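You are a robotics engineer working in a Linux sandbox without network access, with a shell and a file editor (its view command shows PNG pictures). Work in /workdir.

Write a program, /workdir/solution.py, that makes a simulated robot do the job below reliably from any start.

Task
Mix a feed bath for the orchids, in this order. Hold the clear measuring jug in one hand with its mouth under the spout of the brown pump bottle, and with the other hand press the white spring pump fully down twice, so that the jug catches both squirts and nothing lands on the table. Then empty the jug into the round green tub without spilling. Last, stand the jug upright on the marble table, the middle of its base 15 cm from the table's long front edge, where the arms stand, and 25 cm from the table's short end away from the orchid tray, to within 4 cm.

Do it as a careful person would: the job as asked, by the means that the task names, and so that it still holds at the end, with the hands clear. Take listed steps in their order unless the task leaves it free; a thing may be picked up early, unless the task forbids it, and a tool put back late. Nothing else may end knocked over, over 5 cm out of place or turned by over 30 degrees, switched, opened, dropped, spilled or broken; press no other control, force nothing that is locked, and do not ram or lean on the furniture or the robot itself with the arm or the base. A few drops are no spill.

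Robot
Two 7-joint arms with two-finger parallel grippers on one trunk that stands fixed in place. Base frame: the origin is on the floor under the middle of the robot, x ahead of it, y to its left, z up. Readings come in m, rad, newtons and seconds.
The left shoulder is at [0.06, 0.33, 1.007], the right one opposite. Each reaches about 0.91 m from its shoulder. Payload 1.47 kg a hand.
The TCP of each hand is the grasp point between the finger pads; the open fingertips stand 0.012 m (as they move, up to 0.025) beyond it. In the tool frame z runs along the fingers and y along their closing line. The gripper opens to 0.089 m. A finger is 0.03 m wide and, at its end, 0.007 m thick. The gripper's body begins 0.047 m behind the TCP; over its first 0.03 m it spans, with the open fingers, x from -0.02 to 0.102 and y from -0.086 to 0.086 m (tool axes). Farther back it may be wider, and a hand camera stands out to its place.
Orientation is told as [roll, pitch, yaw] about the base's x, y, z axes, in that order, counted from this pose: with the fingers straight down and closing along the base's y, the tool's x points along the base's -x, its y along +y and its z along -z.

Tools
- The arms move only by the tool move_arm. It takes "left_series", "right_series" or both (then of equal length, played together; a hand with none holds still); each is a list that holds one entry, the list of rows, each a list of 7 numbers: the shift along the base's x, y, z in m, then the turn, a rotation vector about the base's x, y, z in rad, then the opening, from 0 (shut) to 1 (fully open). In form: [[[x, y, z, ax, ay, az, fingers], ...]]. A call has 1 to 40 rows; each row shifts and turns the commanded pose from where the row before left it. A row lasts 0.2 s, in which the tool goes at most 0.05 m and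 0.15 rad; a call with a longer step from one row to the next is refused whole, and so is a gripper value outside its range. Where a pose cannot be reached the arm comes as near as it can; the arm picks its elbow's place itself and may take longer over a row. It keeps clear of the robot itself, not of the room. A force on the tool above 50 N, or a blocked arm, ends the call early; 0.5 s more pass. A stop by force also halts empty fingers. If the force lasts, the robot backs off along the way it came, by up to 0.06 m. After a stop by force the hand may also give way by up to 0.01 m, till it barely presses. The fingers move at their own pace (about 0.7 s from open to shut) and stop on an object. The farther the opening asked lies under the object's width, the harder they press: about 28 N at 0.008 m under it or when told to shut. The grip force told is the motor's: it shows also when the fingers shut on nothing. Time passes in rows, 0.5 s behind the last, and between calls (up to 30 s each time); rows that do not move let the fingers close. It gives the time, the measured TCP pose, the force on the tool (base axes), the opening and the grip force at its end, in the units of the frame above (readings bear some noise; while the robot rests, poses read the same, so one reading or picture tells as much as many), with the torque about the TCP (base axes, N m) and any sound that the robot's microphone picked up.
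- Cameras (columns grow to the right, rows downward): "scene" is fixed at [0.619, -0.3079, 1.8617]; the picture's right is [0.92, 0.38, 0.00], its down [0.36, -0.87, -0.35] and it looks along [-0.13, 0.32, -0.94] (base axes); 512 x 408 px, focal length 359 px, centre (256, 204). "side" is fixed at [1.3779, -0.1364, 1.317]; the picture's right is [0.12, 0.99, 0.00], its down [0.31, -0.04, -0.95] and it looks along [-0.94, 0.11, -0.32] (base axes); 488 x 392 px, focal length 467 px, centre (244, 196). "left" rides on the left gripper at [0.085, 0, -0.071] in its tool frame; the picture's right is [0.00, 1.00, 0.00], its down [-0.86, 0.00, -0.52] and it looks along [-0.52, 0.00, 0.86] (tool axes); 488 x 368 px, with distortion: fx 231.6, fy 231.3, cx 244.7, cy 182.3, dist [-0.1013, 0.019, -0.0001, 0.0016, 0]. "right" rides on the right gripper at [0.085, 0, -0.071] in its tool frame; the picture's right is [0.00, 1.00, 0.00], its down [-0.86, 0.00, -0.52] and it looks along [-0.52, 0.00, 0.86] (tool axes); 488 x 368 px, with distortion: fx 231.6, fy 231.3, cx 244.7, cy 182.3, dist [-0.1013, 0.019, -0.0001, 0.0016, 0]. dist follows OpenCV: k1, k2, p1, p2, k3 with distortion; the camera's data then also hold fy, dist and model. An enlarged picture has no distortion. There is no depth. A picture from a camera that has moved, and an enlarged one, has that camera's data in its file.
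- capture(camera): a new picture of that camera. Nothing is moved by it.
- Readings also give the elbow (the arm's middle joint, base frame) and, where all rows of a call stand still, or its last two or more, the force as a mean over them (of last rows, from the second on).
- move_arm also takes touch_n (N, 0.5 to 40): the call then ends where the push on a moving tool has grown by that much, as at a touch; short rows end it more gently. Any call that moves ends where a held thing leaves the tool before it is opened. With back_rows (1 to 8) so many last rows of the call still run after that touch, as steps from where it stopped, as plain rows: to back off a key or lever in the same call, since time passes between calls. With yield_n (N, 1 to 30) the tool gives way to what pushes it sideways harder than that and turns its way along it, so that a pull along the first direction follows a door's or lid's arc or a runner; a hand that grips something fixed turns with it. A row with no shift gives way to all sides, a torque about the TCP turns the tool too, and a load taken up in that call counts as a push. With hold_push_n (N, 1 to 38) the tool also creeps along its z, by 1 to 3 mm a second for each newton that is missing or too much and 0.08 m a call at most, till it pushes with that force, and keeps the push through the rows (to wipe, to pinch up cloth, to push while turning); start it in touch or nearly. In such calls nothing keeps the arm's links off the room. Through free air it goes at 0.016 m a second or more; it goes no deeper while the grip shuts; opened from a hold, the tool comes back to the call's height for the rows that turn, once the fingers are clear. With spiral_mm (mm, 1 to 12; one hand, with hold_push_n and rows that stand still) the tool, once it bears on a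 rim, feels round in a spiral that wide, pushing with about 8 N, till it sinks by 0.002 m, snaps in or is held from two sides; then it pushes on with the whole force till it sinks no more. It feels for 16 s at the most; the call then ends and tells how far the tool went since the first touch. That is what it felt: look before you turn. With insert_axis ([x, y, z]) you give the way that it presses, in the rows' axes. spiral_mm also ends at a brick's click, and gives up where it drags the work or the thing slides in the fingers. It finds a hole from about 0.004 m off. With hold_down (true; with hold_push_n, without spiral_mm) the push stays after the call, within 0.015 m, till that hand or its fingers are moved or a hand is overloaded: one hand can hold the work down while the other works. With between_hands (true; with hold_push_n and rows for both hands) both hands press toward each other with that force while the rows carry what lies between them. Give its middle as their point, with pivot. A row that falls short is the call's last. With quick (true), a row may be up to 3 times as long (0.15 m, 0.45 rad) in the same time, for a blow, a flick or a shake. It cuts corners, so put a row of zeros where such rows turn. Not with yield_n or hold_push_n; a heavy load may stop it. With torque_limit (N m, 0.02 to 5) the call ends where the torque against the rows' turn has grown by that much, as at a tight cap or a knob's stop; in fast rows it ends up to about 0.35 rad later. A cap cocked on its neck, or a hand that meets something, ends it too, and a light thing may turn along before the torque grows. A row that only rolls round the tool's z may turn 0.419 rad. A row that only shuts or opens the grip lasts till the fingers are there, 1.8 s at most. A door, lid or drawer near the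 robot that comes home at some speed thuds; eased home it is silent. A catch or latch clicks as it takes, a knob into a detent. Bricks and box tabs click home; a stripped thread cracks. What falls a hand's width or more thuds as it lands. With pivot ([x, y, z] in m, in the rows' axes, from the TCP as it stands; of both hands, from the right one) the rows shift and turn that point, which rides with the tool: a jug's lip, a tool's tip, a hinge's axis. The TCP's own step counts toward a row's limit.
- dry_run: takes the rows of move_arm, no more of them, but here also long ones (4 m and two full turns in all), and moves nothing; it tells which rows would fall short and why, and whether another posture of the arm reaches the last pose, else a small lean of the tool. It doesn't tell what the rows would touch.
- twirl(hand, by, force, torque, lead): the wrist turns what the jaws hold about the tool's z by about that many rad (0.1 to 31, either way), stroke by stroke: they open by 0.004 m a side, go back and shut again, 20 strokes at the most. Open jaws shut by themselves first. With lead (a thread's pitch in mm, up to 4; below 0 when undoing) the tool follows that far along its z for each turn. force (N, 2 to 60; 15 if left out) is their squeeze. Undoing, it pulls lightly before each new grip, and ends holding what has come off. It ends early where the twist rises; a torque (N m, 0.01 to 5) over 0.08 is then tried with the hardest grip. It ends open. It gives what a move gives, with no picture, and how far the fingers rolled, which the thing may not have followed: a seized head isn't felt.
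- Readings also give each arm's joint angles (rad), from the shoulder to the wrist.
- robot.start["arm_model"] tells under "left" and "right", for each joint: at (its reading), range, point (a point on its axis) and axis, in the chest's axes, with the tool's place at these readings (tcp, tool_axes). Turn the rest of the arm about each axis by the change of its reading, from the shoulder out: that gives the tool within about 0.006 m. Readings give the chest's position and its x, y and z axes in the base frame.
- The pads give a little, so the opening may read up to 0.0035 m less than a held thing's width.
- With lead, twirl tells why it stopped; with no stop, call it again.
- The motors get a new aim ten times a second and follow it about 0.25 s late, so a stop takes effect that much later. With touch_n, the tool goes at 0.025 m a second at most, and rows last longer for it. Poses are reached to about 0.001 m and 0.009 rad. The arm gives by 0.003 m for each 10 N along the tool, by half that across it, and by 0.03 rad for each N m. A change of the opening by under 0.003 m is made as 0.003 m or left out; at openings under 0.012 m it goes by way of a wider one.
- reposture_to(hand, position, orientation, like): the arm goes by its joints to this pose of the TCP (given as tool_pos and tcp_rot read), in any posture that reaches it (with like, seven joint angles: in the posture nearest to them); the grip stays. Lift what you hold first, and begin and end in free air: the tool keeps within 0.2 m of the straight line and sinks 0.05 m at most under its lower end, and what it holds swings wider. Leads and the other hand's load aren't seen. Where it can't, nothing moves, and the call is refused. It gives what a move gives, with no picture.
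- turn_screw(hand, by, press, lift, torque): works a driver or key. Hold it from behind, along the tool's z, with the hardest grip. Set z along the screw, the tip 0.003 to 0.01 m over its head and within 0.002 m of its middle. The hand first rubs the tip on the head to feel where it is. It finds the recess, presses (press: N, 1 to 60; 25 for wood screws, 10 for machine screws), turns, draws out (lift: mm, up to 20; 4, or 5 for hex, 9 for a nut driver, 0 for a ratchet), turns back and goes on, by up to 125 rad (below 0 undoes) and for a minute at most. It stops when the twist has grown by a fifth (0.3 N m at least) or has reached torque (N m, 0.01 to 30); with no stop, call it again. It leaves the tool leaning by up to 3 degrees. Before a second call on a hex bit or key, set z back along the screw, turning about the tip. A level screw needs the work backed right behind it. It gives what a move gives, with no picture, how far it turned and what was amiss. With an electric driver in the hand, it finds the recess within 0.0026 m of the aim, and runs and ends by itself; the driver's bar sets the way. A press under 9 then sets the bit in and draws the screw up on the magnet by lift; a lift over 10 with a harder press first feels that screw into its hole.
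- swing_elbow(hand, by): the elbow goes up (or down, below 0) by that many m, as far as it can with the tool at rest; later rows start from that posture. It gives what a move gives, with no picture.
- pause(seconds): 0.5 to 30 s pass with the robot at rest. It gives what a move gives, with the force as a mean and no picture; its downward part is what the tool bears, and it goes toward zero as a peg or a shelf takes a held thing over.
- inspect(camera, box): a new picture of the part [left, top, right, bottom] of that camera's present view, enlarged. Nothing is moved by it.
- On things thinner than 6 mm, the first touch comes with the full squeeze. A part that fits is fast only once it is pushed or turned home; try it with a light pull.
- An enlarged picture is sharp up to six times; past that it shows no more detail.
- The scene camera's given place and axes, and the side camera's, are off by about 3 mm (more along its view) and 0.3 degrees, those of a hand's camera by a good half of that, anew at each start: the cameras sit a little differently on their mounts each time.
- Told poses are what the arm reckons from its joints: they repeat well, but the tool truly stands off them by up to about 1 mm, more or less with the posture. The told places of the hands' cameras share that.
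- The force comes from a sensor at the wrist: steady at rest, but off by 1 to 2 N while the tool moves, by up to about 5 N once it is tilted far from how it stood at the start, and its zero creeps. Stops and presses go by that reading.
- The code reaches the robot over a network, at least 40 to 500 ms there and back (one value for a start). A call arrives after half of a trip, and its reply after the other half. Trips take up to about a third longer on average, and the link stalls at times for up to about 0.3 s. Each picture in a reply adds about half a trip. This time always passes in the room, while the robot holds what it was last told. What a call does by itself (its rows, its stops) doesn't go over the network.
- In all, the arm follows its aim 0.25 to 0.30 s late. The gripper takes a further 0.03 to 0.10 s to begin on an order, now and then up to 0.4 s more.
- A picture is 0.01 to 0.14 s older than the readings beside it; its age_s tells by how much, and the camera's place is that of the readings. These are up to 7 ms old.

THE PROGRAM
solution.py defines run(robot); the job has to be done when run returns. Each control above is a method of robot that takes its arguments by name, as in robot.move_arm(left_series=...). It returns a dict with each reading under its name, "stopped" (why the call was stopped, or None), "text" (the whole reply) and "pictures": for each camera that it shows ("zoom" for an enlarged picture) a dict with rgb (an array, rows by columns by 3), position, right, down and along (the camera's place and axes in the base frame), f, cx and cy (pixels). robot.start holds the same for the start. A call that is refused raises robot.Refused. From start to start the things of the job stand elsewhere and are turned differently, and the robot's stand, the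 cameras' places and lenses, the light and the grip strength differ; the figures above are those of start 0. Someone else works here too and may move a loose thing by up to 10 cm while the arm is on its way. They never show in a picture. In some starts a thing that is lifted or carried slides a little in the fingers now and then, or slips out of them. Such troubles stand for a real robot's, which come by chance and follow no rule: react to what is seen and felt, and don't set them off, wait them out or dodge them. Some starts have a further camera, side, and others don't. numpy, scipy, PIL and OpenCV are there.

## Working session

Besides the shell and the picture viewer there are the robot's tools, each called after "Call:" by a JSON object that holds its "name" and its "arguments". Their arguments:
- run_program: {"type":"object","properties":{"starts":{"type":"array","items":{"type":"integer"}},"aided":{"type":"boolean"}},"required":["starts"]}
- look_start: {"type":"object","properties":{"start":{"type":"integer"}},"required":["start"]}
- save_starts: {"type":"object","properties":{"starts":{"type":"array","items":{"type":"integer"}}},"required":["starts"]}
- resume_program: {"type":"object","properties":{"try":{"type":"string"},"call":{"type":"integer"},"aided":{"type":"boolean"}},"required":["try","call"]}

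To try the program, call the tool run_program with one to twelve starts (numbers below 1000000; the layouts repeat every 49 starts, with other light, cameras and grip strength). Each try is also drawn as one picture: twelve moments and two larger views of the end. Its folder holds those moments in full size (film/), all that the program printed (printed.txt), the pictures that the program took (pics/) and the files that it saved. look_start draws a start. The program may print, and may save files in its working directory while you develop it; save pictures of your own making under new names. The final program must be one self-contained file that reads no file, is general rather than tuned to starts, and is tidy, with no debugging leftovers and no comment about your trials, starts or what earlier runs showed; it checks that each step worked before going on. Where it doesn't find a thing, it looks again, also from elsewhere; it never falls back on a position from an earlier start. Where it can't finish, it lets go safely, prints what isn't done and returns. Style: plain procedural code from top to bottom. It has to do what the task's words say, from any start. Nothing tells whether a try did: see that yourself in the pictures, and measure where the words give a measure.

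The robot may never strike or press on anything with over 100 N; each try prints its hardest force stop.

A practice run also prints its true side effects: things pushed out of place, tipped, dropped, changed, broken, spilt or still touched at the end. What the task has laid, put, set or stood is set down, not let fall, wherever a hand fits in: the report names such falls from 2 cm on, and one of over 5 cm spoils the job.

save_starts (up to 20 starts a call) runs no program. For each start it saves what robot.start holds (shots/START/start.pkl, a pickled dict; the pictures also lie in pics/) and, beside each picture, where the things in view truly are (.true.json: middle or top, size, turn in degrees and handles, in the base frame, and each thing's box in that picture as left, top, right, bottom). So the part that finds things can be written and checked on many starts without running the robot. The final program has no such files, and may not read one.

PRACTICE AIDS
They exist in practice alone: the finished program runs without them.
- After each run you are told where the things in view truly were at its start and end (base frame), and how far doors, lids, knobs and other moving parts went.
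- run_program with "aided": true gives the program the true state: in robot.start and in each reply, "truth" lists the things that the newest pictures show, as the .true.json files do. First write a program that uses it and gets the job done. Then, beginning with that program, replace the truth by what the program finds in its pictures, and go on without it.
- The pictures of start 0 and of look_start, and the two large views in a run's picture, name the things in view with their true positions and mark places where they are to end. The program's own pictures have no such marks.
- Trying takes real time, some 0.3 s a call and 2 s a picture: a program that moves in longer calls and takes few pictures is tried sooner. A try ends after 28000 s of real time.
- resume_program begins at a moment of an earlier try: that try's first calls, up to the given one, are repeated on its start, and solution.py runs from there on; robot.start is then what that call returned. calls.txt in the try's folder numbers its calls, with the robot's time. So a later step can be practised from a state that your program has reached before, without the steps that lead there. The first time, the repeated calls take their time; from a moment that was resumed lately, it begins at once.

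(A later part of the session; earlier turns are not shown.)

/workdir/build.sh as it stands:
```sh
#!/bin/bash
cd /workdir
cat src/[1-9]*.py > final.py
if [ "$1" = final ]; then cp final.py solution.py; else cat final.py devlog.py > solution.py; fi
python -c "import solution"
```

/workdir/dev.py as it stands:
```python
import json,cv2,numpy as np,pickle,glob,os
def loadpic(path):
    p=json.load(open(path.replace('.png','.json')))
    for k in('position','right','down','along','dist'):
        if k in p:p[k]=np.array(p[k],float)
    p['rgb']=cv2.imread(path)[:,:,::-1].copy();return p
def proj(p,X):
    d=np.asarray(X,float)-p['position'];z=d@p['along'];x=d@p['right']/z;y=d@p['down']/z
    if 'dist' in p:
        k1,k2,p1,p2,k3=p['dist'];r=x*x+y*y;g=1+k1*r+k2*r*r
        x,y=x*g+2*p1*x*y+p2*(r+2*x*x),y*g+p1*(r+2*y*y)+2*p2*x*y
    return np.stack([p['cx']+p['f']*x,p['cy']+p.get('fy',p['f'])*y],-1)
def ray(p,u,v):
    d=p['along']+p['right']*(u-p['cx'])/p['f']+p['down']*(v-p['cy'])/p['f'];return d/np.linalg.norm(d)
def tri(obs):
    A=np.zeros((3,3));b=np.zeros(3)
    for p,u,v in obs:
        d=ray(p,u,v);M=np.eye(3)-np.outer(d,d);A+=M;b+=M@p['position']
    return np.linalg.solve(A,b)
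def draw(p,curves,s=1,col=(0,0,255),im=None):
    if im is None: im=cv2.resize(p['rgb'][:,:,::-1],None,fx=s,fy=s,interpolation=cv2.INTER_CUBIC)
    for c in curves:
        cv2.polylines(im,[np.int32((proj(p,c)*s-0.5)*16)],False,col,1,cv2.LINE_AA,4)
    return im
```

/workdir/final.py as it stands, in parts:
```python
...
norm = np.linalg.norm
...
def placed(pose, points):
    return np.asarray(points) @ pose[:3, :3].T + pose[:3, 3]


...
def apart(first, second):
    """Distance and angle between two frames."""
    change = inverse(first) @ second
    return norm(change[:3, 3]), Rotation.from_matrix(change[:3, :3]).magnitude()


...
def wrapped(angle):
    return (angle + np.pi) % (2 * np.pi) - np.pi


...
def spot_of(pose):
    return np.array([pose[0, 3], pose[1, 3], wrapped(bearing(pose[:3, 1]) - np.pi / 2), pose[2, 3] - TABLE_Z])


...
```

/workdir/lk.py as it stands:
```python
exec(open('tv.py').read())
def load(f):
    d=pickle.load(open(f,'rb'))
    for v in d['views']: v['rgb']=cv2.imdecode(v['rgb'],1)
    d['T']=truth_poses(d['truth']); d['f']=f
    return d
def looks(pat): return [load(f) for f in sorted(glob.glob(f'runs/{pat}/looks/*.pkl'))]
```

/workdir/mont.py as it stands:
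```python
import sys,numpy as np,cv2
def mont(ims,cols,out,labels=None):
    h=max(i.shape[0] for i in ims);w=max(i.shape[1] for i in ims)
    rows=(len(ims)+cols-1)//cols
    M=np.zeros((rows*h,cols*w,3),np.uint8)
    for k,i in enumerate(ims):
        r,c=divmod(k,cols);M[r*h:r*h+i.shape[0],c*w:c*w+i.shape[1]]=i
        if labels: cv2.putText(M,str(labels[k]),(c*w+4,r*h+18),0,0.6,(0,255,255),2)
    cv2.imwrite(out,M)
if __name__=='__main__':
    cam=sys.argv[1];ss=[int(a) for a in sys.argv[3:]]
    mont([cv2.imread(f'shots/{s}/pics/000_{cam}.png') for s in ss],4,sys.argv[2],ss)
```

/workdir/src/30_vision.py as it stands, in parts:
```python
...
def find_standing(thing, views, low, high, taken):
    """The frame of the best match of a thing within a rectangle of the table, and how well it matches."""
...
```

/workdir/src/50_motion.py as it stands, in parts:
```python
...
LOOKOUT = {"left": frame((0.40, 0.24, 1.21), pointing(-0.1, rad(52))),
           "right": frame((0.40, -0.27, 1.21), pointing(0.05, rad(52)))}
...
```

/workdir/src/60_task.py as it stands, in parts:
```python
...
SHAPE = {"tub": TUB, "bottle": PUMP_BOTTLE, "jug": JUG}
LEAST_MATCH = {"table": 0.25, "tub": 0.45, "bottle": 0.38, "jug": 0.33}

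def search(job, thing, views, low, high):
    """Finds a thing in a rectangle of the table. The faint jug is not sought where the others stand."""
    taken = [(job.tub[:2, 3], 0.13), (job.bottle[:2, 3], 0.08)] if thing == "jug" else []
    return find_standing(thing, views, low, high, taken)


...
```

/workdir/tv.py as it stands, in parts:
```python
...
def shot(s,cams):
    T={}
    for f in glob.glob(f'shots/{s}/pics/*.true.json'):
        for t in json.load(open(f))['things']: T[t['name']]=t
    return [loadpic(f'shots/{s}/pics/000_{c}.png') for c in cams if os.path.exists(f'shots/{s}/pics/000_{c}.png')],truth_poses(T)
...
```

```bash
cd /workdir; cat > c12.py <<'E'
exec(open('lk.py').read())
for run in sorted(glob.glob(sys.argv[1])):
    for f in sorted(glob.glob(run+'/looks/*.pkl')):
        d=pickle.load(open(f,'rb'))
        if d['holder'] or apart(d['tools']['left'],LOOKOUT['left'])[0]>0.02 or len(d['views'])>2: continue
        d=load(f);T=d['T']
        if 'corner' not in T or 'tub' not in T or 'bottle' not in T: continue
        job=SimpleNamespace(tub=T['tub'],bottle=T['bottle']);lo,hi=placed(T['corner'],[(0,0.04,0),(0.4,1.2,0)])
        p,m=search(job,'jug',d['views'],lo,hi)
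        taken=[(job.tub[:2,3],0.13),(job.bottle[:2,3],0.08),(T['jug'][:2,3],0.06)]
        q,m2=find_standing('jug',d['views'],lo,hi,taken)
        e=spot_of(p)-spot_of(T['jug'])
        print(run[5:],d['n'],f'true {m:.2f} err {norm(e[:2])*1e3:.0f} {np.degrees(wrapped(e[2])):.0f} | false {m2:.2f} at',spot_of(q)[:2],flush=True)
E
(python c12.py 'runs/014_start1*' > a.out &  python c12.py 'runs/014_start[2-9]*' > b.out; wait); cat a.out b.out
```

```text
014_start1 7 true 0.63 err 1 -0 | false 0.29 at [ 0.483 -0.122]
014_start1 39 true 0.62 err 3 1 | false 0.26 at [0.482 0.129]
014_start1 141 true 0.64 err 2 -0 | false 0.28 at [ 0.482 -0.108]
014_start10 7 true 0.65 err 3 0 | false 0.30 at [0.521 0.062]
014_start10 39 true 0.70 err 2 0 | false 0.36 at [0.517 0.184]
014_start10 142 true 0.63 err 4 1 | false 0.35 at [ 0.518 -0.111]
014_start14 7 true 0.66 err 2 1 | false 0.29 at [ 0.481 -0.013]
014_start14 39 true 0.64 err 0 0 | false 0.31 at [0.483 0.116]
014_start14 143 true 0.51 err 2 -0 | false 0.26 at [ 0.482 -0.009]
014_start14 148 true 0.54 err 3 -0 | false 0.27 at [ 0.483 -0.144]
014_start14 153 true 0.52 err 2 -0 | false 0.28 at [ 0.483 -0.143]
014_start15 7 true 0.67 err 2 1 | false 0.31 at [0.483 0.138]
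014_start15 39 true 0.70 err 2 -2 | false 0.33 at [0.483 0.135]
014_start15 141 true 0.68 err 2 -1 | false 0.33 at [0.483 0.137]
014_start17 7 true 0.67 err 3 0 | false 0.36 at [ 0.719 -0.416]
014_start17 39 true 0.65 err 2 -0 | false 0.26 at [0.446 0.037]
014_start17 142 true 0.62 err 1 1 | false 0.36 at [ 0.724 -0.412]
014_start2 7 true 0.76 err 1 -0 | false 0.31 at [ 0.72  -0.367]
014_start2 39 true 0.76 err 1 -1 | false 0.33 at [ 0.719 -0.37 ]
014_start2 141 true 0.71 err 2 1 | false 0.33 at [ 0.722 -0.369]
014_start24 7 true 0.58 err 2 -0 | false 0.33 at [ 0.734 -0.416]
014_start24 39 true 0.66 err 3 -0 | false 0.23 at [ 0.769 -0.122]
014_start27 7 true 0.76 err 2 1 | false 0.28 at [ 0.446 -0.147]
014_start27 109 true 0.70 err 2 2 | false 0.26 at [ 0.442 -0.012]
014_start5 7 true 0.72 err 2 -0 | false 0.35 at [ 0.719 -0.37 ]
014_start5 39 true 0.74 err 2 0 | false 0.31 at [ 0.725 -0.364]
014_start5 142 true 0.73 err 2 0 | false 0.34 at [ 0.724 -0.363]
014_start6 7 true 0.75 err 1 1 | false 0.37 at [ 0.714 -0.37 ]
014_start6 39 true 0.74 err 1 -1 | false 0.35 at [ 0.715 -0.371]
014_start6 142 true 0.74 err 3 -1 | false 0.37 at [ 0.714 -0.371]
014_start7 7 true 0.69 err 1 -0 | false 0.29 at [ 0.482 -0.107]
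014_start7 39 true 0.71 err 1 0 | false 0.27 at [ 0.483 -0.112]
014_start7 141 true 0.71 err 2 0 | false 0.30 at [ 0.483 -0.096]
014_start8 7 true 0.72 err 1 1 | false 0.31 at [ 0.482 -0.141]
014_start8 109 true 0.29 err 338 -90 | false 0.29 at [ 0.482 -0.147]
014_start8 131 true 0.30 err 338 -91 | false 0.30 at [ 0.483 -0.146]
014_start8 153 true 0.30 err 338 -91 | false 0.30 at [ 0.482 -0.146]
014_start8 175 true 0.29 err 338 -91 | false 0.29 at [ 0.483 -0.147]
014_start8 197 true 0.30 err 338 -91 | false 0.30 at [ 0.482 -0.146]
014_start8 219 true 0.31 err 337 -91 | false 0.31 at [ 0.482 -0.146]
014_start8 241 true 0.31 err 337 -90 | false 0.31 at [ 0.482 -0.146]
014_start8 263 true 0.31 err 338 -91 | false 0.31 at [ 0.482 -0.147]
014_start8 285 true 0.30 err 337 -91 | false 0.30 at [ 0.482 -0.145]
014_start8 307 true 0.30 err 337 -90 | false 0.30 at [ 0.482 -0.146]
014_start8 329 true 0.30 err 338 -91 | false 0.30 at [ 0.482 -0.147]
014_start8 351 true 0.30 err 338 -91 | false 0.30 at [ 0.482 -0.146]
014_start8 373 true 0.29 err 338 -90 | false 0.29 at [ 0.482 -0.147]
```

```bash
cd /workdir; cat runs/01[34]*/log.txt | grep "again jug" | python -c "
import sys,re,numpy as np
m=[max(map(float,re.search(r'm \[(.*?)\]',l).group(1).split(','))) for l in sys.stdin]
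print(len(m),np.sort(m)[:12])"; sed -i 's/"jug": 0.33}/"jug": 0.4}/' src/60_task.py; ./build.sh
cat > sm.py <<'E'
# short summary of runs
import sys,glob,re
for r in sorted(glob.glob(f'runs/{sys.argv[1]}*')):
    try: L=open(r+'/log.txt').read().split('\n')
    except OSError: print(r,'no log');continue
    def mins(pat):
        v=[float(re.search(r'm=([\d.]+)',l).group(1)) for l in L if pat in l];return min(v) if v else None
    def best(pat):
        v=[max(map(float,re.search(r'm \[(.*?)\]',l).group(1).split(','))) for l in L if pat in l];return min(v) if v else None
    tilts=[float(l.split('true z')[1].split('tilt')[1].split()[0]) for l in L if ' hold jug' in l and 'true z' in l]
    zs=[float(l.split('true z')[1].split()[0]) for l in L if ' hold jug' in l and 'true z' in l]
    print(r[5:],L[-2].split(']')[0][1:],'find',mins('find jug'),mins('find tub'),mins('find bottle'),'again',best('again jug'),best('again tub'),best('again bottle'),best(' hold jug'),
      'upd',sum('UPDATED' in l for l in L),'mv',sum('MOVED' in l for l in L),'tilt',max([t for t in tilts if t<28],default=None),'z',min(zs,default=None),*sorted({l.split('SETBACK in ')[1][:70] for l in L if 'SETBACK' in l}),sep=' ')
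E
python sm.py 014
```

```text
114 [0.42 0.48 0.54 0.56 0.57 0.57 0.57 0.57 0.58 0.58 0.58 0.6 ]
014_start1 141 t=228.9 find 0.62 0.85 0.64 again 0.66 0.81 0.83 0.58 upd 1 mv 0 tilt 3.0 z 9.0
014_start10 142 t=265.2 find 0.63 0.81 0.66 again 0.64 0.79 0.82 0.63 upd 1 mv 0 tilt 2.0 z 14.0
014_start14 161 t=250.8 find 0.3 0.78 0.6 again 0.66 0.8 0.81 0.65 upd 0 mv 0 tilt 1.0 z 13.0 plan_turn there is no room or reach to turn the jug
014_start15 141 t=224.4 find 0.67 0.88 0.61 again 0.7 0.77 0.84 0.65 upd 0 mv 0 tilt 2.0 z 14.0
014_start17 142 t=254.7 find 0.62 0.89 0.69 again 0.57 0.68 0.83 0.54 upd 0 mv 0 tilt 1.0 z 13.0
014_start2 141 t=267.7 find 0.71 0.89 0.7 again 0.64 0.7 0.85 0.63 upd 1 mv 0 tilt 3.0 z 13.0
014_start24 139 t=223.1 find 0.58 0.31 0.69 again 0.54 0.41 0.83 0.49 upd 2 mv 0 tilt 14.0 z 8.0 carry there is no free way for the jug
014_start27 109 t=183.3 find 0.7 0.81 0.68 again 0.61 0.81 0.8 0.63 upd 0 mv 0 tilt 1.0 z 12.0
014_start5 142 t=243.2 find 0.72 0.91 0.68 again 0.62 0.75 0.85 0.54 upd 3 mv 0 tilt 9.0 z 8.0
014_start6 142 t=229.9 find 0.74 0.82 0.63 again 0.66 0.53 0.82 0.53 upd 2 mv 0 tilt 3.0 z 14.0
014_start7 141 t=276.0 find 0.69 0.85 0.64 again 0.7 0.77 0.83 0.59 upd 0 mv 0 tilt 1.0 z 12.0
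014_start8 390 t=587.5 find 0.23 0.8 0.66 again 0.61 0.75 0.81 0.63 upd 1 mv 0 tilt 6.0 z 14.0 survey the jug is not to be seen
```

Call:
{"name": "run_program", "arguments": {"starts": [8,24,5,0,3,22,13,45,23,48,16,18], "aided": true}}

```text
start 8: the program ran to its end; ended at 215 s after 109 calls; force stops 0; side effects: none; picture: runs/017_start8/film.png
truly, at the start (base frame, m): measuring jug middle [0.495, -0.231, 0.852], turned 176.0 degrees; feed pump middle [0.665, -0.15, 0.974], slid to -0.0 (shut 0.0, open 0.013); soaking tub middle [0.586, 0.057, 0.831], turned 175.0 degrees; marble table front strip top [0.565, 0.04, 0.78], turned -90.0 degrees
truly, at the end (base frame, m): measuring jug middle [0.562, -0.356, 0.852], turned -164.0 degrees; feed pump middle [0.665, -0.15, 0.974], slid to -0.0 (shut 0.0, open 0.013); soaking tub middle [0.586, 0.057, 0.831], turned 175.0 degrees
truly, parts that move: feed pump slides from 0 (shut) to 13 (open) mm: -0 at the start, -0 to 13 on the way, -0 at the end; plant mister trigger turns from 0 (shut) to 20 (open) degrees: -0 at the start, -0 to -0 on the way, -0 at the end; kitchen scale tare button slides from 0 (shut) to 2 (open) mm: -0 at the start, -0 to -0 on the way, -0 at the end
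Done: both squirts are caught, the jug is emptied into the tub and stands at its place.

start 24: the program ran to its end; ended at 244 s after 143 calls; force stops 0; side effects: none; picture: runs/017_start24/film.png
truly, at the start (base frame, m): measuring jug middle [0.634, -0.262, 0.852], turned 167.0 degrees; feed pump middle [0.615, -0.1, 0.974], slid to -0.0 (shut 0.0, open 0.013); soaking tub middle [0.496, 0.399, 0.831], turned -171.0 degrees; marble table front strip top [0.515, 0.09, 0.78], turned -90.0 degrees
truly, at the end (base frame, m): measuring jug middle [0.517, -0.308, 0.852], turned -162.0 degrees; feed pump middle [0.615, -0.1, 0.974], slid to -0.0 (shut 0.0, open 0.013); soaking tub middle [0.496, 0.399, 0.831], turned -171.0 degrees; marble table front strip top [0.515, 0.09, 0.78], turned -90.0 degrees
truly, parts that move: feed pump slides from 0 (shut) to 13 (open) mm: -0 at the start, -0 to 13 on the way, -0 at the end; kitchen scale tare button slides from 0 (shut) to 2 (open) mm: -0 at the start, -0 to -0 on the way, -0 at the end; plant mister trigger turns from 0 (shut) to 20 (open) degrees: -0 at the start, -0 to -0 on the way, -0 at the end; long orchid leaf turns from -60 (shut) to 70 (open) degrees: -0 at the start, -0 to -0 on the way, -0 at the end; long orchid leaf turns from -60 (shut) to 70 (open) degrees: 0 at the start, 0 to 0 on the way, 0 at the end; long orchid leaf turns from -60 (shut) to 70 (open) degrees: 0 at the start, 0 to 0 on the way, 0 at the end; long orchid leaf turns from -60 (shut) to 70 (open) degrees: 0 at the start, 0 to 0 on the way, 0 at the end; long orchid leaf turns from -60 (shut) to 70 (open) degrees: -0 at the start, -0 to -0 on the way, -0 at the end
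Done: both squirts are caught, the jug is emptied into the tub and stands at its place.

start 5: the program ran to its end; ended at 248 s after 142 calls; force stops 0; side effects: none; picture: runs/017_start5/film.png
truly, at the start (base frame, m): measuring jug middle [0.536, -0.27, 0.852], turned -46.0 degrees; feed pump middle [0.615, -0.05, 0.974], slid to -0.0 (shut 0.0, open 0.013); soaking tub middle [0.548, 0.393, 0.831], turned -79.0 degrees; marble table front strip top [0.515, 0.14, 0.78], turned -90.0 degrees; orchid feed bottle middle [0.63, -0.05, 0.861], turned -90.0 degrees
truly, at the end (base frame, m): measuring jug middle [0.519, -0.259, 0.852], turned -164.0 degrees; feed pump middle [0.615, -0.05, 0.974], slid to -0.0 (shut 0.0, open 0.013); soaking tub middle [0.548, 0.393, 0.831], turned -79.0 degrees; marble table front strip top [0.515, 0.14, 0.78], turned -90.0 degrees
truly, parts that move: feed pump slides from 0 (shut) to 13 (open) mm: -0 at the start, -0 to 13 on the way, -0 at the end; kitchen scale tare button slides from 0 (shut) to 2 (open) mm: -0 at the start, -0 to -0 on the way, -0 at the end; light meter key slides from 0 (shut) to 2 (open) mm: -0 at the start, -0 to -0 on the way, -0 at the end; plant mister trigger turns from 0 (shut) to 20 (open) degrees: -0 at the start, -0 to -0 on the way, -0 at the end; long orchid leaf turns from -60 (shut) to 70 (open) degrees: -0 at the start, -0 to -0 on the way, -0 at the end; long orchid leaf turns from -60 (shut) to 70 (open) degrees: -0 at the start, -0 to -0 on the way, -0 at the end; long orchid leaf turns from -60 (shut) to 70 (open) degrees: 0 at the start, 0 to 0 on the way, 0 at the end; long orchid leaf turns from -60 (shut) to 70 (open) degrees: 0 at the start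, 0 to 0 on the way, 0 at the end
Done: both squirts are caught, the jug is emptied into the tub and stands at its place.

start 0: the program ran to its end; ended at 228 s after 141 calls; force stops 0; side effects: none; picture: runs/017_start0/film.png
truly, at the start (base frame, m): measuring jug middle [0.714, -0.021, 0.852], turned 179.0 degrees; feed pump middle [0.715, -0.15, 0.974], slid to -0.0 (shut 0.0, open 0.013); soaking tub middle [0.628, 0.274, 0.831], turned 90.0 degrees; marble table front strip top [0.615, 0.04, 0.78], turned -90.0 degrees
truly, at the end (base frame, m): measuring jug middle [0.613, -0.358, 0.852], turned -160.0 degrees; feed pump middle [0.715, -0.15, 0.974], slid to -0.0 (shut 0.0, open 0.013); soaking tub middle [0.628, 0.274, 0.831], turned 90.0 degrees; marble table front strip top [0.615, 0.04, 0.78], turned -90.0 degrees
truly, parts that move: feed pump slides from 0 (shut) to 13 (open) mm: -0 at the start, -0 to 13 on the way, -0 at the end; plant mister trigger turns from 0 (shut) to 20 (open) degrees: -0 at the start, -0 to -0 on the way, -0 at the end; kitchen scale tare button slides from 0 (shut) to 2 (open) mm: -0 at the start, -0 to -0 on the way, -0 at the end; long orchid leaf turns from -60 (shut) to 70 (open) degrees: -0 at the start, -0 to -0 on the way, -0 at the end; long orchid leaf turns from -60 (shut) to 70 (open) degrees: -0 at the start, -0 to -0 on the way, -0 at the end; long orchid leaf turns from -60 (shut) to 70 (open) degrees: 0 at the start, 0 to 0 on the way, 0 at the end; long orchid leaf turns from -60 (shut) to 70 (open) degrees: 0 at the start, 0 to 0 on the way, 0 at the end; long orchid leaf turns from -60 (shut) to 70 (open) degrees: 0 at the start, 0 to 0 on the way, 0 at the end
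Done: both squirts are caught, the jug is emptied into the tub and stands at its place.

start 3: the program ran to its end; ended at 261 s after 141 calls; force stops 0; side effects: none; picture: runs/017_start3/film.png
truly, at the start (base frame, m): measuring jug middle [0.682, -0.261, 0.852], turned -22.0 degrees; feed pump middle [0.665, -0.1, 0.974], slid to -0.0 (shut 0.0, open 0.013); soaking tub middle [0.59, 0.28, 0.831], turned 112.0 degrees; marble table front strip top [0.565, 0.09, 0.78], turned -90.0 degrees
truly, at the end (base frame, m): measuring jug middle [0.562, -0.314, 0.852], turned -160.0 degrees; feed pump middle [0.665, -0.1, 0.974], slid to -0.0 (shut 0.0, open 0.013); soaking tub middle [0.59, 0.28, 0.831], turned 112.0 degrees; marble table front strip top [0.565, 0.09, 0.78], turned -90.0 degrees
truly, parts that move: feed pump slides from 0 (shut) to 13 (open) mm: -0 at the start, -0 to 13 on the way, -0 at the end; kitchen scale tare button slides from 0 (shut) to 2 (open) mm: -0 at the start, -0 to -0 on the way, -0 at the end; plant mister trigger turns from 0 (shut) to 20 (open) degrees: -0 at the start, -0 to -0 on the way, -0 at the end; long orchid leaf turns from -60 (shut) to 70 (open) degrees: -0 at the start, -0 to -0 on the way, -0 at the end; long orchid leaf turns from -60 (shut) to 70 (open) degrees: -0 at the start, -0 to -0 on the way, -0 at the end; long orchid leaf turns from -60 (shut) to 70 (open) degrees: 0 at the start, 0 to 0 on the way, 0 at the end; long orchid leaf turns from -60 (shut) to 70 (open) degrees: 0 at the start, 0 to 0 on the way, 0 at the end; long orchid leaf turns from -60 (shut) to 70 (open) degrees: 0 at the start, 0 to 0 on the way, 0 at the end
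Done: both squirts are caught, the jug is emptied into the tub and stands at its place.

start 22: the program ran to its end; ended at 236 s after 142 calls; force stops 0; side effects: none; picture: runs/017_start22/film.png
truly, at the start (base frame, m): measuring jug middle [0.679, -0.301, 0.852], turned 7.0 degrees; feed pump middle [0.665, -0.15, 0.974], slid to -0.0 (shut 0.0, open 0.013); soaking tub middle [0.581, 0.199, 0.831], turned -29.0 degrees; marble table front strip top [0.565, 0.04, 0.78], turned -90.0 degrees
truly, at the end (base frame, m): measuring jug middle [0.569, -0.368, 0.852], turned -161.0 degrees; feed pump middle [0.665, -0.15, 0.974], slid to -0.0 (shut 0.0, open 0.013); soaking tub middle [0.581, 0.199, 0.831], turned -29.0 degrees; marble table front strip top [0.565, 0.04, 0.78], turned -90.0 degrees
truly, parts that move: feed pump slides from 0 (shut) to 13 (open) mm: -0 at the start, -0 to 13 on the way, -0 at the end; kitchen scale tare button slides from 0 (shut) to 2 (open) mm: -0 at the start, -0 to -0 on the way, -0 at the end; feed meter key slides from 0 (shut) to 2 (open) mm: -0 at the start, -0 to -0 on the way, -0 at the end; plant mister trigger turns from 0 (shut) to 20 (open) degrees: -0 at the start, -0 to -0 on the way, -0 at the end; long orchid leaf turns from -60 (shut) to 70 (open) degrees: -0 at the start, -0 to -0 on the way, -0 at the end; long orchid leaf turns from -60 (shut) to 70 (open) degrees: 0 at the start, 0 to 0 on the way, 0 at the end; long orchid leaf turns from -60 (shut) to 70 (open) degrees: 0 at the start, 0 to 0 on the way, 0 at the end
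Done: both squirts are caught, the jug is emptied into the tub and stands at its place.

start 13: the program ran to its end; ended at 248 s after 142 calls; force stops 0; side effects: none; picture: runs/017_start13/film.png
truly, at the start (base frame, m): measuring jug middle [0.557, -0.246, 0.852], turned 33.0 degrees; feed pump middle [0.715, -0.1, 0.974], slid to -0.0 (shut 0.0, open 0.013); soaking tub middle [0.562, 0.033, 0.831], turned -88.0 degrees; marble table front strip top [0.615, 0.09, 0.78], turned -90.0 degrees
truly, at the end (base frame, m): measuring jug middle [0.616, -0.317, 0.852], turned -159.0 degrees; feed pump middle [0.715, -0.1, 0.974], slid to -0.0 (shut 0.0, open 0.013); soaking tub middle [0.562, 0.033, 0.831], turned -88.0 degrees; marble table front strip top [0.615, 0.09, 0.78], turned -90.0 degrees
truly, parts that move: feed pump slides from 0 (shut) to 13 (open) mm: -0 at the start, -0 to 13 on the way, -0 at the end; kitchen scale tare button slides from 0 (shut) to 2 (open) mm: -0 at the start, -0 to -0 on the way, -0 at the end; plant mister trigger turns from 0 (shut) to 20 (open) degrees: -0 at the start, -0 to -0 on the way, -0 at the end
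Done: both squirts are caught, the jug is emptied into the tub and stands at its place.

start 45: the program ran to its end; ended at 278 s after 142 calls; force stops 0; side effects: none; picture: runs/017_start45/film.png
truly, at the start (base frame, m): measuring jug middle [0.545, -0.214, 0.852], turned -4.0 degrees; feed pump middle [0.715, -0.15, 0.974], slid to -0.0 (shut 0.0, open 0.013); soaking tub middle [0.611, 0.126, 0.831], turned -14.0 degrees; marble table front strip top [0.615, 0.04, 0.78], turned -90.0 degrees
truly, at the end (base frame, m): measuring jug middle [0.613, -0.361, 0.852], turned -163.0 degrees; feed pump middle [0.715, -0.15, 0.974], slid to -0.0 (shut 0.0, open 0.013); soaking tub middle [0.611, 0.126, 0.831], turned -14.0 degrees; marble table front strip top [0.615, 0.04, 0.78], turned -90.0 degrees
truly, parts that move: feed pump slides from 0 (shut) to 13 (open) mm: -0 at the start, -0 to 13 on the way, -0 at the end; kitchen scale tare button slides from 0 (shut) to 2 (open) mm: -0 at the start, -0 to -0 on the way, -0 at the end; plant mister trigger turns from 0 (shut) to 20 (open) degrees: -0 at the start, -0 to -0 on the way, -0 at the end; light meter key slides from 0 (shut) to 2 (open) mm: -0 at the start, -0 to -0 on the way, -0 at the end
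Done: both squirts are caught, the jug is emptied into the tub and stands at its place.

start 23: the program ran to its end; ended at 245 s after 141 calls; force stops 0; side effects: none; picture: runs/017_start23/film.png
truly, at the start (base frame, m): measuring jug middle [0.506, -0.174, 0.852], turned 128.0 degrees; feed pump middle [0.665, -0.1, 0.974], slid to -0.0 (shut 0.0, open 0.013); soaking tub middle [0.614, 0.116, 0.831], turned 97.0 degrees; marble table front strip top [0.565, 0.09, 0.78], turned -90.0 degrees
truly, at the end (base frame, m): measuring jug middle [0.561, -0.312, 0.852], turned -162.0 degrees; feed pump middle [0.665, -0.1, 0.974], slid to -0.0 (shut 0.0, open 0.013); soaking tub middle [0.614, 0.116, 0.831], turned 97.0 degrees
truly, parts that move: feed pump slides from 0 (shut) to 13 (open) mm: -0 at the start, -0 to 13 on the way, -0 at the end; kitchen scale tare button slides from 0 (shut) to 2 (open) mm: -0 at the start, -0 to -0 on the way, -0 at the end; plant mister trigger turns from 0 (shut) to 20 (open) degrees: -0 at the start, -0 to -0 on the way, -0 at the end
Done: both squirts are caught, the jug is emptied into the tub and stands at its place.

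start 48: the program ran to its end; ended at 251 s after 146 calls; force stops 0; side effects: none; picture: runs/017_start48/film.png
truly, at the start (base frame, m): measuring jug middle [0.473, -0.27, 0.852], turned -20.0 degrees; feed pump middle [0.615, -0.1, 0.974], slid to -0.0 (shut 0.0, open 0.013); soaking tub middle [0.522, 0.122, 0.831], turned 132.0 degrees; marble table front strip top [0.515, 0.09, 0.78], turned -90.0 degrees
truly, at the end (base frame, m): measuring jug middle [0.512, -0.299, 0.852], turned -167.0 degrees; feed pump middle [0.615, -0.1, 0.974], slid to -0.0 (shut 0.0, open 0.013); soaking tub middle [0.522, 0.122, 0.831], turned 132.0 degrees
truly, parts that move: feed pump slides from 0 (shut) to 13 (open) mm: -0 at the start, -0 to 13 on the way, -0 at the end; kitchen scale tare button slides from 0 (shut) to 2 (open) mm: -0 at the start, -0 to -0 on the way, -0 at the end; plant mister trigger turns from 0 (shut) to 20 (open) degrees: -0 at the start, -0 to -0 on the way, -0 at the end
Done: both squirts are caught, the jug is emptied into the tub and stands at its place.

start 16: the program ran to its end; ended at 268 s after 142 calls; force stops 0; side effects: none; picture: runs/017_start16/film.png
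truly, at the start (base frame, m): measuring jug middle [0.517, -0.104, 0.852], turned 68.0 degrees; feed pump middle [0.665, -0.1, 0.974], slid to -0.0 (shut 0.0, open 0.013); soaking tub middle [0.594, 0.19, 0.831], turned -16.0 degrees; marble table front strip top [0.565, 0.09, 0.78], turned -90.0 degrees
truly, at the end (base frame, m): measuring jug middle [0.562, -0.307, 0.852], turned -165.0 degrees; feed pump middle [0.665, -0.1, 0.974], slid to -0.0 (shut 0.0, open 0.013); soaking tub middle [0.594, 0.19, 0.831], turned -16.0 degrees; marble table front strip top [0.565, 0.09, 0.78], turned -90.0 degrees
truly, parts that move: feed pump slides from 0 (shut) to 13 (open) mm: -0 at the start, -0 to 13 on the way, -0 at the end; kitchen scale tare button slides from 0 (shut) to 2 (open) mm: -0 at the start, -0 to -0 on the way, -0 at the end; plant mister trigger turns from 0 (shut) to 20 (open) degrees: -0 at the start, -0 to -0 on the way, -0 at the end; long orchid leaf turns from -60 (shut) to 70 (open) degrees: -0 at the start, -0 to -0 on the way, -0 at the end
Done: both squirts are caught, the jug is emptied into the tub and stands at its place.

start 18: the program ran to its end; ended at 240 s after 141 calls; force stops 0; side effects: none; picture: runs/017_start18/film.png
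truly, at the start (base frame, m): measuring jug middle [0.538, -0.158, 0.852], turned -83.0 degrees; feed pump middle [0.715, -0.15, 0.974], slid to -0.0 (shut 0.0, open 0.013); soaking tub middle [0.587, 0.266, 0.831], turned 85.0 degrees; marble table front strip top [0.615, 0.04, 0.78], turned -90.0 degrees
truly, at the end (base frame, m): measuring jug middle [0.616, -0.361, 0.852], turned -172.0 degrees; feed pump middle [0.715, -0.15, 0.974], slid to -0.0 (shut 0.0, open 0.013); soaking tub middle [0.587, 0.266, 0.831], turned 85.0 degrees; marble table front strip top [0.615, 0.04, 0.78], turned -90.0 degrees
truly, parts that move: feed pump slides from 0 (shut) to 13 (open) mm: -0 at the start, -0 to 13 on the way, -0 at the end; kitchen scale tare button slides from 0 (shut) to 2 (open) mm: -0 at the start, -0 to -0 on the way, -0 at the end; plant mister trigger turns from 0 (shut) to 20 (open) degrees: -0 at the start, -0 to -0 on the way, -0 at the end; light meter key slides from 0 (shut) to 2 (open) mm: -0 at the start, -0 to -0 on the way, -0 at the end; long orchid leaf turns from -60 (shut) to 70 (open) degrees: -0 at the start, -0 to -0 on the way, -0 at the end; long orchid leaf turns from -60 (shut) to 70 (open) degrees: -0 at the start, -0 to -0 on the way, -0 at the end; long orchid leaf turns from -60 (shut) to 70 (open) degrees: 0 at the start, 0 to 0 on the way, 0 at the end; long orchid leaf turns from -60 (shut) to 70 (open) degrees: 0 at the start, 0 to 0 on the way, 0 at the end
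Done: both squirts are caught, the jug is emptied into the tub and stands at its place.
```

```bash
cd /workdir; python sm.py 017; cp final.py good_017.py
```

```text
017_start0 141 t=227.5 find 0.61 0.84 0.56 again 0.44 0.71 0.81 0.59 upd 1 mv 0 tilt 1.0 z 13.0
017_start13 142 t=247.6 find 0.75 0.83 0.66 again 0.65 0.72 0.84 0.66 upd 0 mv 0 tilt 1.0 z 14.0
017_start16 142 t=267.2 find 0.61 0.84 0.66 again 0.56 0.76 0.83 0.57 upd 3 mv 0 tilt 11.0 z 7.0
017_start18 141 t=239.5 find 0.59 0.87 0.69 again 0.54 0.7 0.82 0.58 upd 0 mv 0 tilt 1.0 z 13.0
017_start22 142 t=235.9 find 0.55 0.87 0.67 again 0.54 0.75 0.83 0.64 upd 2 mv 0 tilt 6.0 z 8.0
017_start23 141 t=244.1 find 0.65 0.81 0.68 again 0.6 0.76 0.82 0.63 upd 2 mv 0 tilt 1.0 z 13.0
017_start24 143 t=243.3 find 0.56 0.86 0.67 again 0.55 0.48 0.83 0.59 upd 1 mv 0 tilt 4.0 z 17.0
017_start3 141 t=260.4 find 0.58 0.84 0.7 again 0.5 0.77 0.82 0.61 upd 1 mv 0 tilt 1.0 z 14.0
017_start45 142 t=276.7 find 0.66 0.81 0.65 again 0.6 0.66 0.81 0.64 upd 1 mv 0 tilt 2.0 z 14.0
017_start48 146 t=250.9 find 0.73 0.87 0.66 again 0.64 0.67 0.83 0.56 upd 1 mv 0 tilt 8.0 z 8.0
017_start5 142 t=247.0 find 0.71 0.91 0.67 again 0.64 0.72 0.85 0.52 upd 2 mv 0 tilt 6.0 z 14.0
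017_start8 109 t=213.8 find 0.71 0.8 0.66 again 0.62 0.75 0.82 0.62 upd 2 mv 0 tilt 3.0 z 12.0
```

View /workdir/runs/017_start24/film.png

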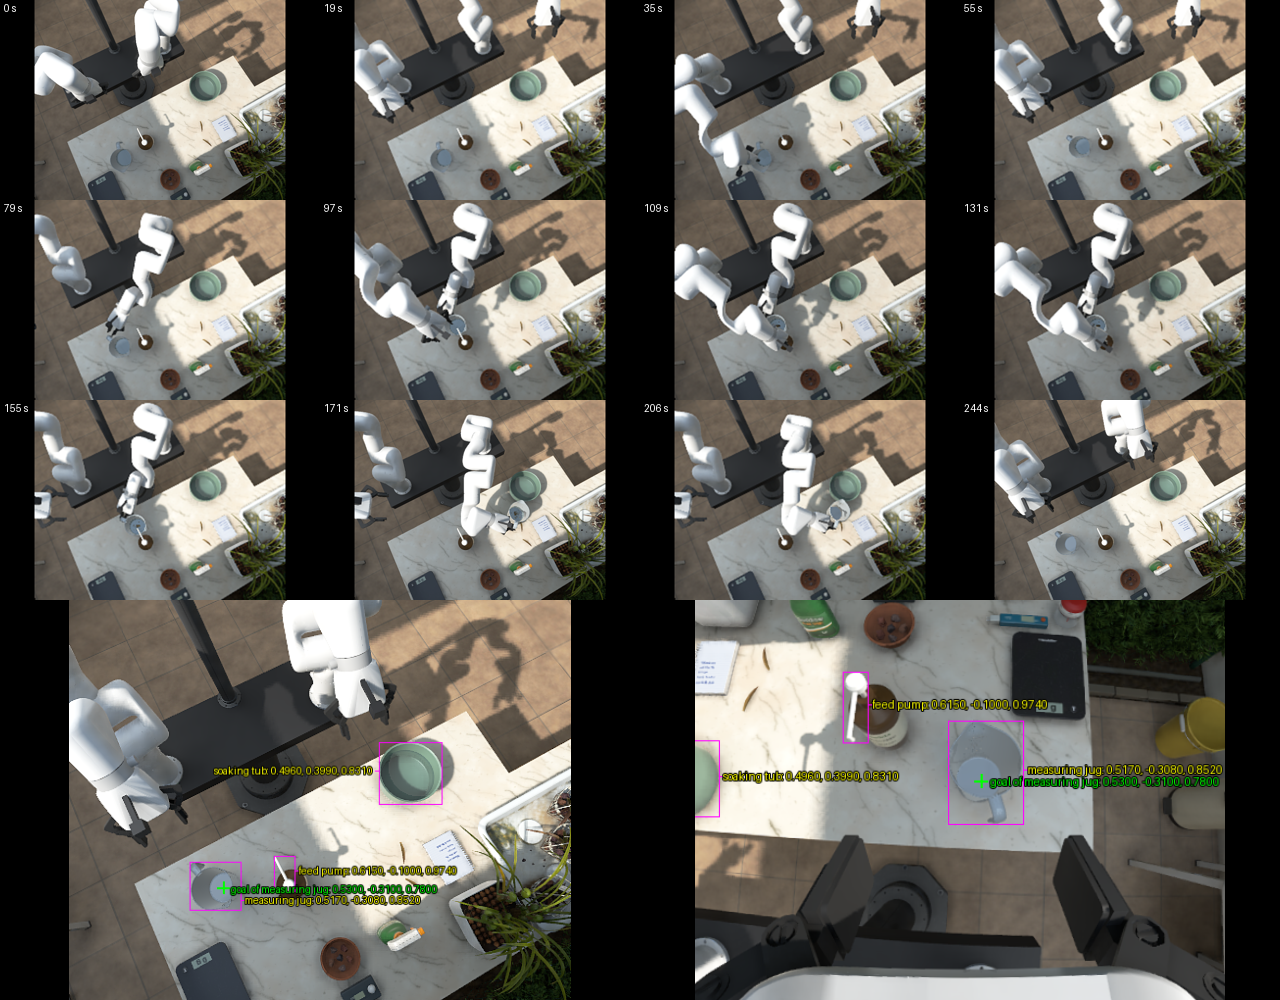

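```bash
cd /workdir; cat > c13.py <<'E'
exec(open('tv.py').read())
import re
for r in sorted(glob.glob(f'runs/{sys.argv[1]}*')):
    s=int(r.split('start')[1]);L=open(r+'/log.txt').read()
    T=shot(s%49,())[1];o=r[5:]
    for t in ('jug','tub','bottle'):
        x,y=map(float,re.search(rf'find {t} \(([-\d.]+),([-\d.]+)',L).groups());o+=f' {norm(T[t][:2,3]-(x,y))*1e3:.0f}'
    f=[(m[0],float(m[1].split(',')[2])) for m in re.findall(r'force (left|right) \[(.*?)\]',L)]
    print(o,'F',[round(b[1]-a[1],1) for a,b in zip(f,f[1:]) if a[0]==b[0] and -7<b[1]-a[1]<-0.5],end=' | ')
E
python c13.py 01[47]; echo; grep -E " hold jug|stand_jug" runs/017_start16/log.txt | cut -c1-175;  grep -E "again (jug|tub)" runs/017_start0/log.txt runs/017_start24/log.txt| cut -d' ' -f5- | cut -c1-175
```

```text
014_start1 1 2 1 F [-4.1, -4.0] | 014_start10 3 6 2 F [-4.2, -4.3] | 014_start14 2 2 2 F [-4.2, -3.8] | 014_start15 3 4 3 F [-4.0, -4.7] | 014_start17 3 5 4 F [-4.1, -3.9] | 014_start2 2 1 1 F [-3.9, -4.1] | 014_start24 2 4 3 F [-4.2, -4.1] | 014_start27 2 0 3 F [-4.1] | 014_start5 2 2 1 F [-4.4, -4.5] | 014_start6 1 2 1 F [-4.1, -4.1] | 014_start7 1 3 1 F [-3.9, -4.0] | 014_start8 1 2 1 F [-4.1] | 017_start0 3 6 3 F [-3.8, -4.1] | 017_start13 3 6 4 F [-4.2, -3.8] | 017_start16 2 4 2 F [-4.3, -4.5] | 017_start18 1 4 2 F [-4.7, -4.2] | 017_start22 1 4 1 F [-4.0, -4.1] | 017_start23 3 4 4 F [-4.2, -4.0] | 017_start24 2 4 3 F [-4.1, -4.1] | 017_start3 3 6 4 F [-4.2, -3.9] | 017_start45 4 6 2 F [-4.1, -4.2] | 017_start48 1 0 2 F [-4.2, -4.1] | 017_start5 2 1 1 F [-4.0, -4.0] | 017_start8 1 2 1 F [-3.9] | 
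[29 t=56.0] stand_jug
[65 t=112.0]   hold jug (0.510,-0.241,-160,z18,tilt1) err(0,0,0) true z16 tilt1.0 m [0.55, 0.6] slide [-1.8 -2.2  1.2] [0.5 0.5 0.5] 
[69 t=118.0]   hold jug (0.565,-0.098,-151,z8,tilt1) err(-0,-1,0) true z7 tilt1.0 m [0.57, 0.68] slide [-1.3  0.3  5.9] [ 0.3  0.1 -0.5] 
[86 t=149.7]   hold jug (0.565,-0.098,-151,z8,tilt1) err(-1,-1,0) true z7 tilt1.0 m [0.56, 0.66] slide [-1.4  0.6  5.3] [ 0.2 -0.1 -0.6] 
[105 t=182.2]   hold jug (0.563,-0.099,-152,z6,tilt1) err(-2,-1,-1) true z7 tilt1.0 m [0.57, 0.43] slide [-2.   0.9  6.7] [-0.6 -0.7 -1.3] UPDATED [-2. -2.  9.]
[112 t=192.6]   hold jug (0.567,0.009,-100,z16,tilt2) err(10,-2,-0) true z18 tilt3.0 m [0.67, 0.35] slide [ 1.2 -2.8 12.5] [ 2.3 -1.  -1.2] UPDATED [ 2. -3. 16.]
[118 t=200.7]   hold jug (0.552,-0.002,-102,z118,tilt39) err(-11,-49,-2) true z71 tilt39.0 m [0.66, 0.32] slide [-0.4  1.5  7.6] [-2.7  0.4 -1.3] 
[126 t=234.0]   hold jug (0.551,0.010,-99,z28,tilt4) err(-3,4,1) true z25 tilt4.0 m [0.59, 0.31] slide [ 0.2 -0.3 10.7] [-3.7  1.9 -0. ] 
[130 t=243.5]   hold jug (0.571,-0.293,-163,z26,tilt9) err(-2,9,-0) true z16 tilt11.0 m [0.6, 0.29] slide [ 0.2 -0.   8.5] [-9.   0.3 -2.3] UPDATED [ 1. 12. 16.]
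[131 t=246.2] stand_jug
again jug (0.727,-0.021,179,z0,tilt0) err(-2,-0,-0) true z0 tilt0.0 m [0.57, 0.81] 
again jug (0.728,-0.020,179,z0,tilt0) err(-1,1,0) true z0 tilt0.0 m [0.49, 0.58] 
again jug (0.728,-0.022,177,z0,tilt0) err(-1,-1,-2) true z0 tilt0.0 m [0.39, 0.44] 
again jug (0.647,-0.043,-139,z-0,tilt0) err(-2,-1,0) true z0 tilt0.0 m [0.64, 0.49] 
again jug (0.647,-0.044,-140,z-0,tilt0) err(-1,-3,-1) true z0 tilt0.0 m [0.75, 0.5] 
again jug (0.647,-0.044,-139,z-0,tilt0) err(-1,-2,-0) true z0 tilt0.0 m [0.74, 0.49] 
again tub (0.629,0.272,-0,z0,tilt0) err(1,-2,-0) true z0 tilt0.0 m [0.0, 0.68, 0.86, 0.81] 
again tub (0.628,0.273,-0,z0,tilt0) err(-0,-1,-0) true z0 tilt0.0 m [0.09, 0.44, 0.62, 0.71] 
again tub (0.629,0.274,-0,z0,tilt0) err(1,-0,-0) true z0 tilt0.0 m [0.0, 0.05, 0.47, 0.75] 
again jug (0.649,-0.267,168,z0,tilt0) err(1,-1,1) true z0 tilt0.0 m [0.47, 0.65] 
again jug (0.649,-0.267,168,z0,tilt0) err(1,-1,1) true z0 tilt0.0 m [0.45, 0.6] 
again jug (0.650,-0.267,168,z0,tilt0) err(1,-1,1) true z0 tilt0.0 m [0.45, 0.57] 
again jug (0.583,-0.244,-154,z0,tilt0) err(2,-2,-0) true z0 tilt0.0 m [0.55, 0.53] 
again jug (0.583,-0.243,-154,z0,tilt0) err(2,-1,0) true z0 tilt0.0 m [0.68, 0.54] 
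again jug (0.582,-0.244,-155,z0,tilt0) err(2,-1,-1) true z0 tilt0.0 m [0.7, 0.53] 
again tub (0.496,0.396,-0,z0,tilt0) err(-0,-3,-0) true z0 tilt0.0 m [0.0, 0.72, 0.87, 0.85] 
again tub (0.493,0.402,0,z0,tilt0) err(-3,3,0) true z0 tilt0.0 m [0.09, 0.16, 0.84, 0.35] 
again tub (0.495,0.399,0,z0,tilt0) err(-1,-0,0) true z0 tilt0.0 m [0.07, 0.33, 0.48, 0.42] 
```

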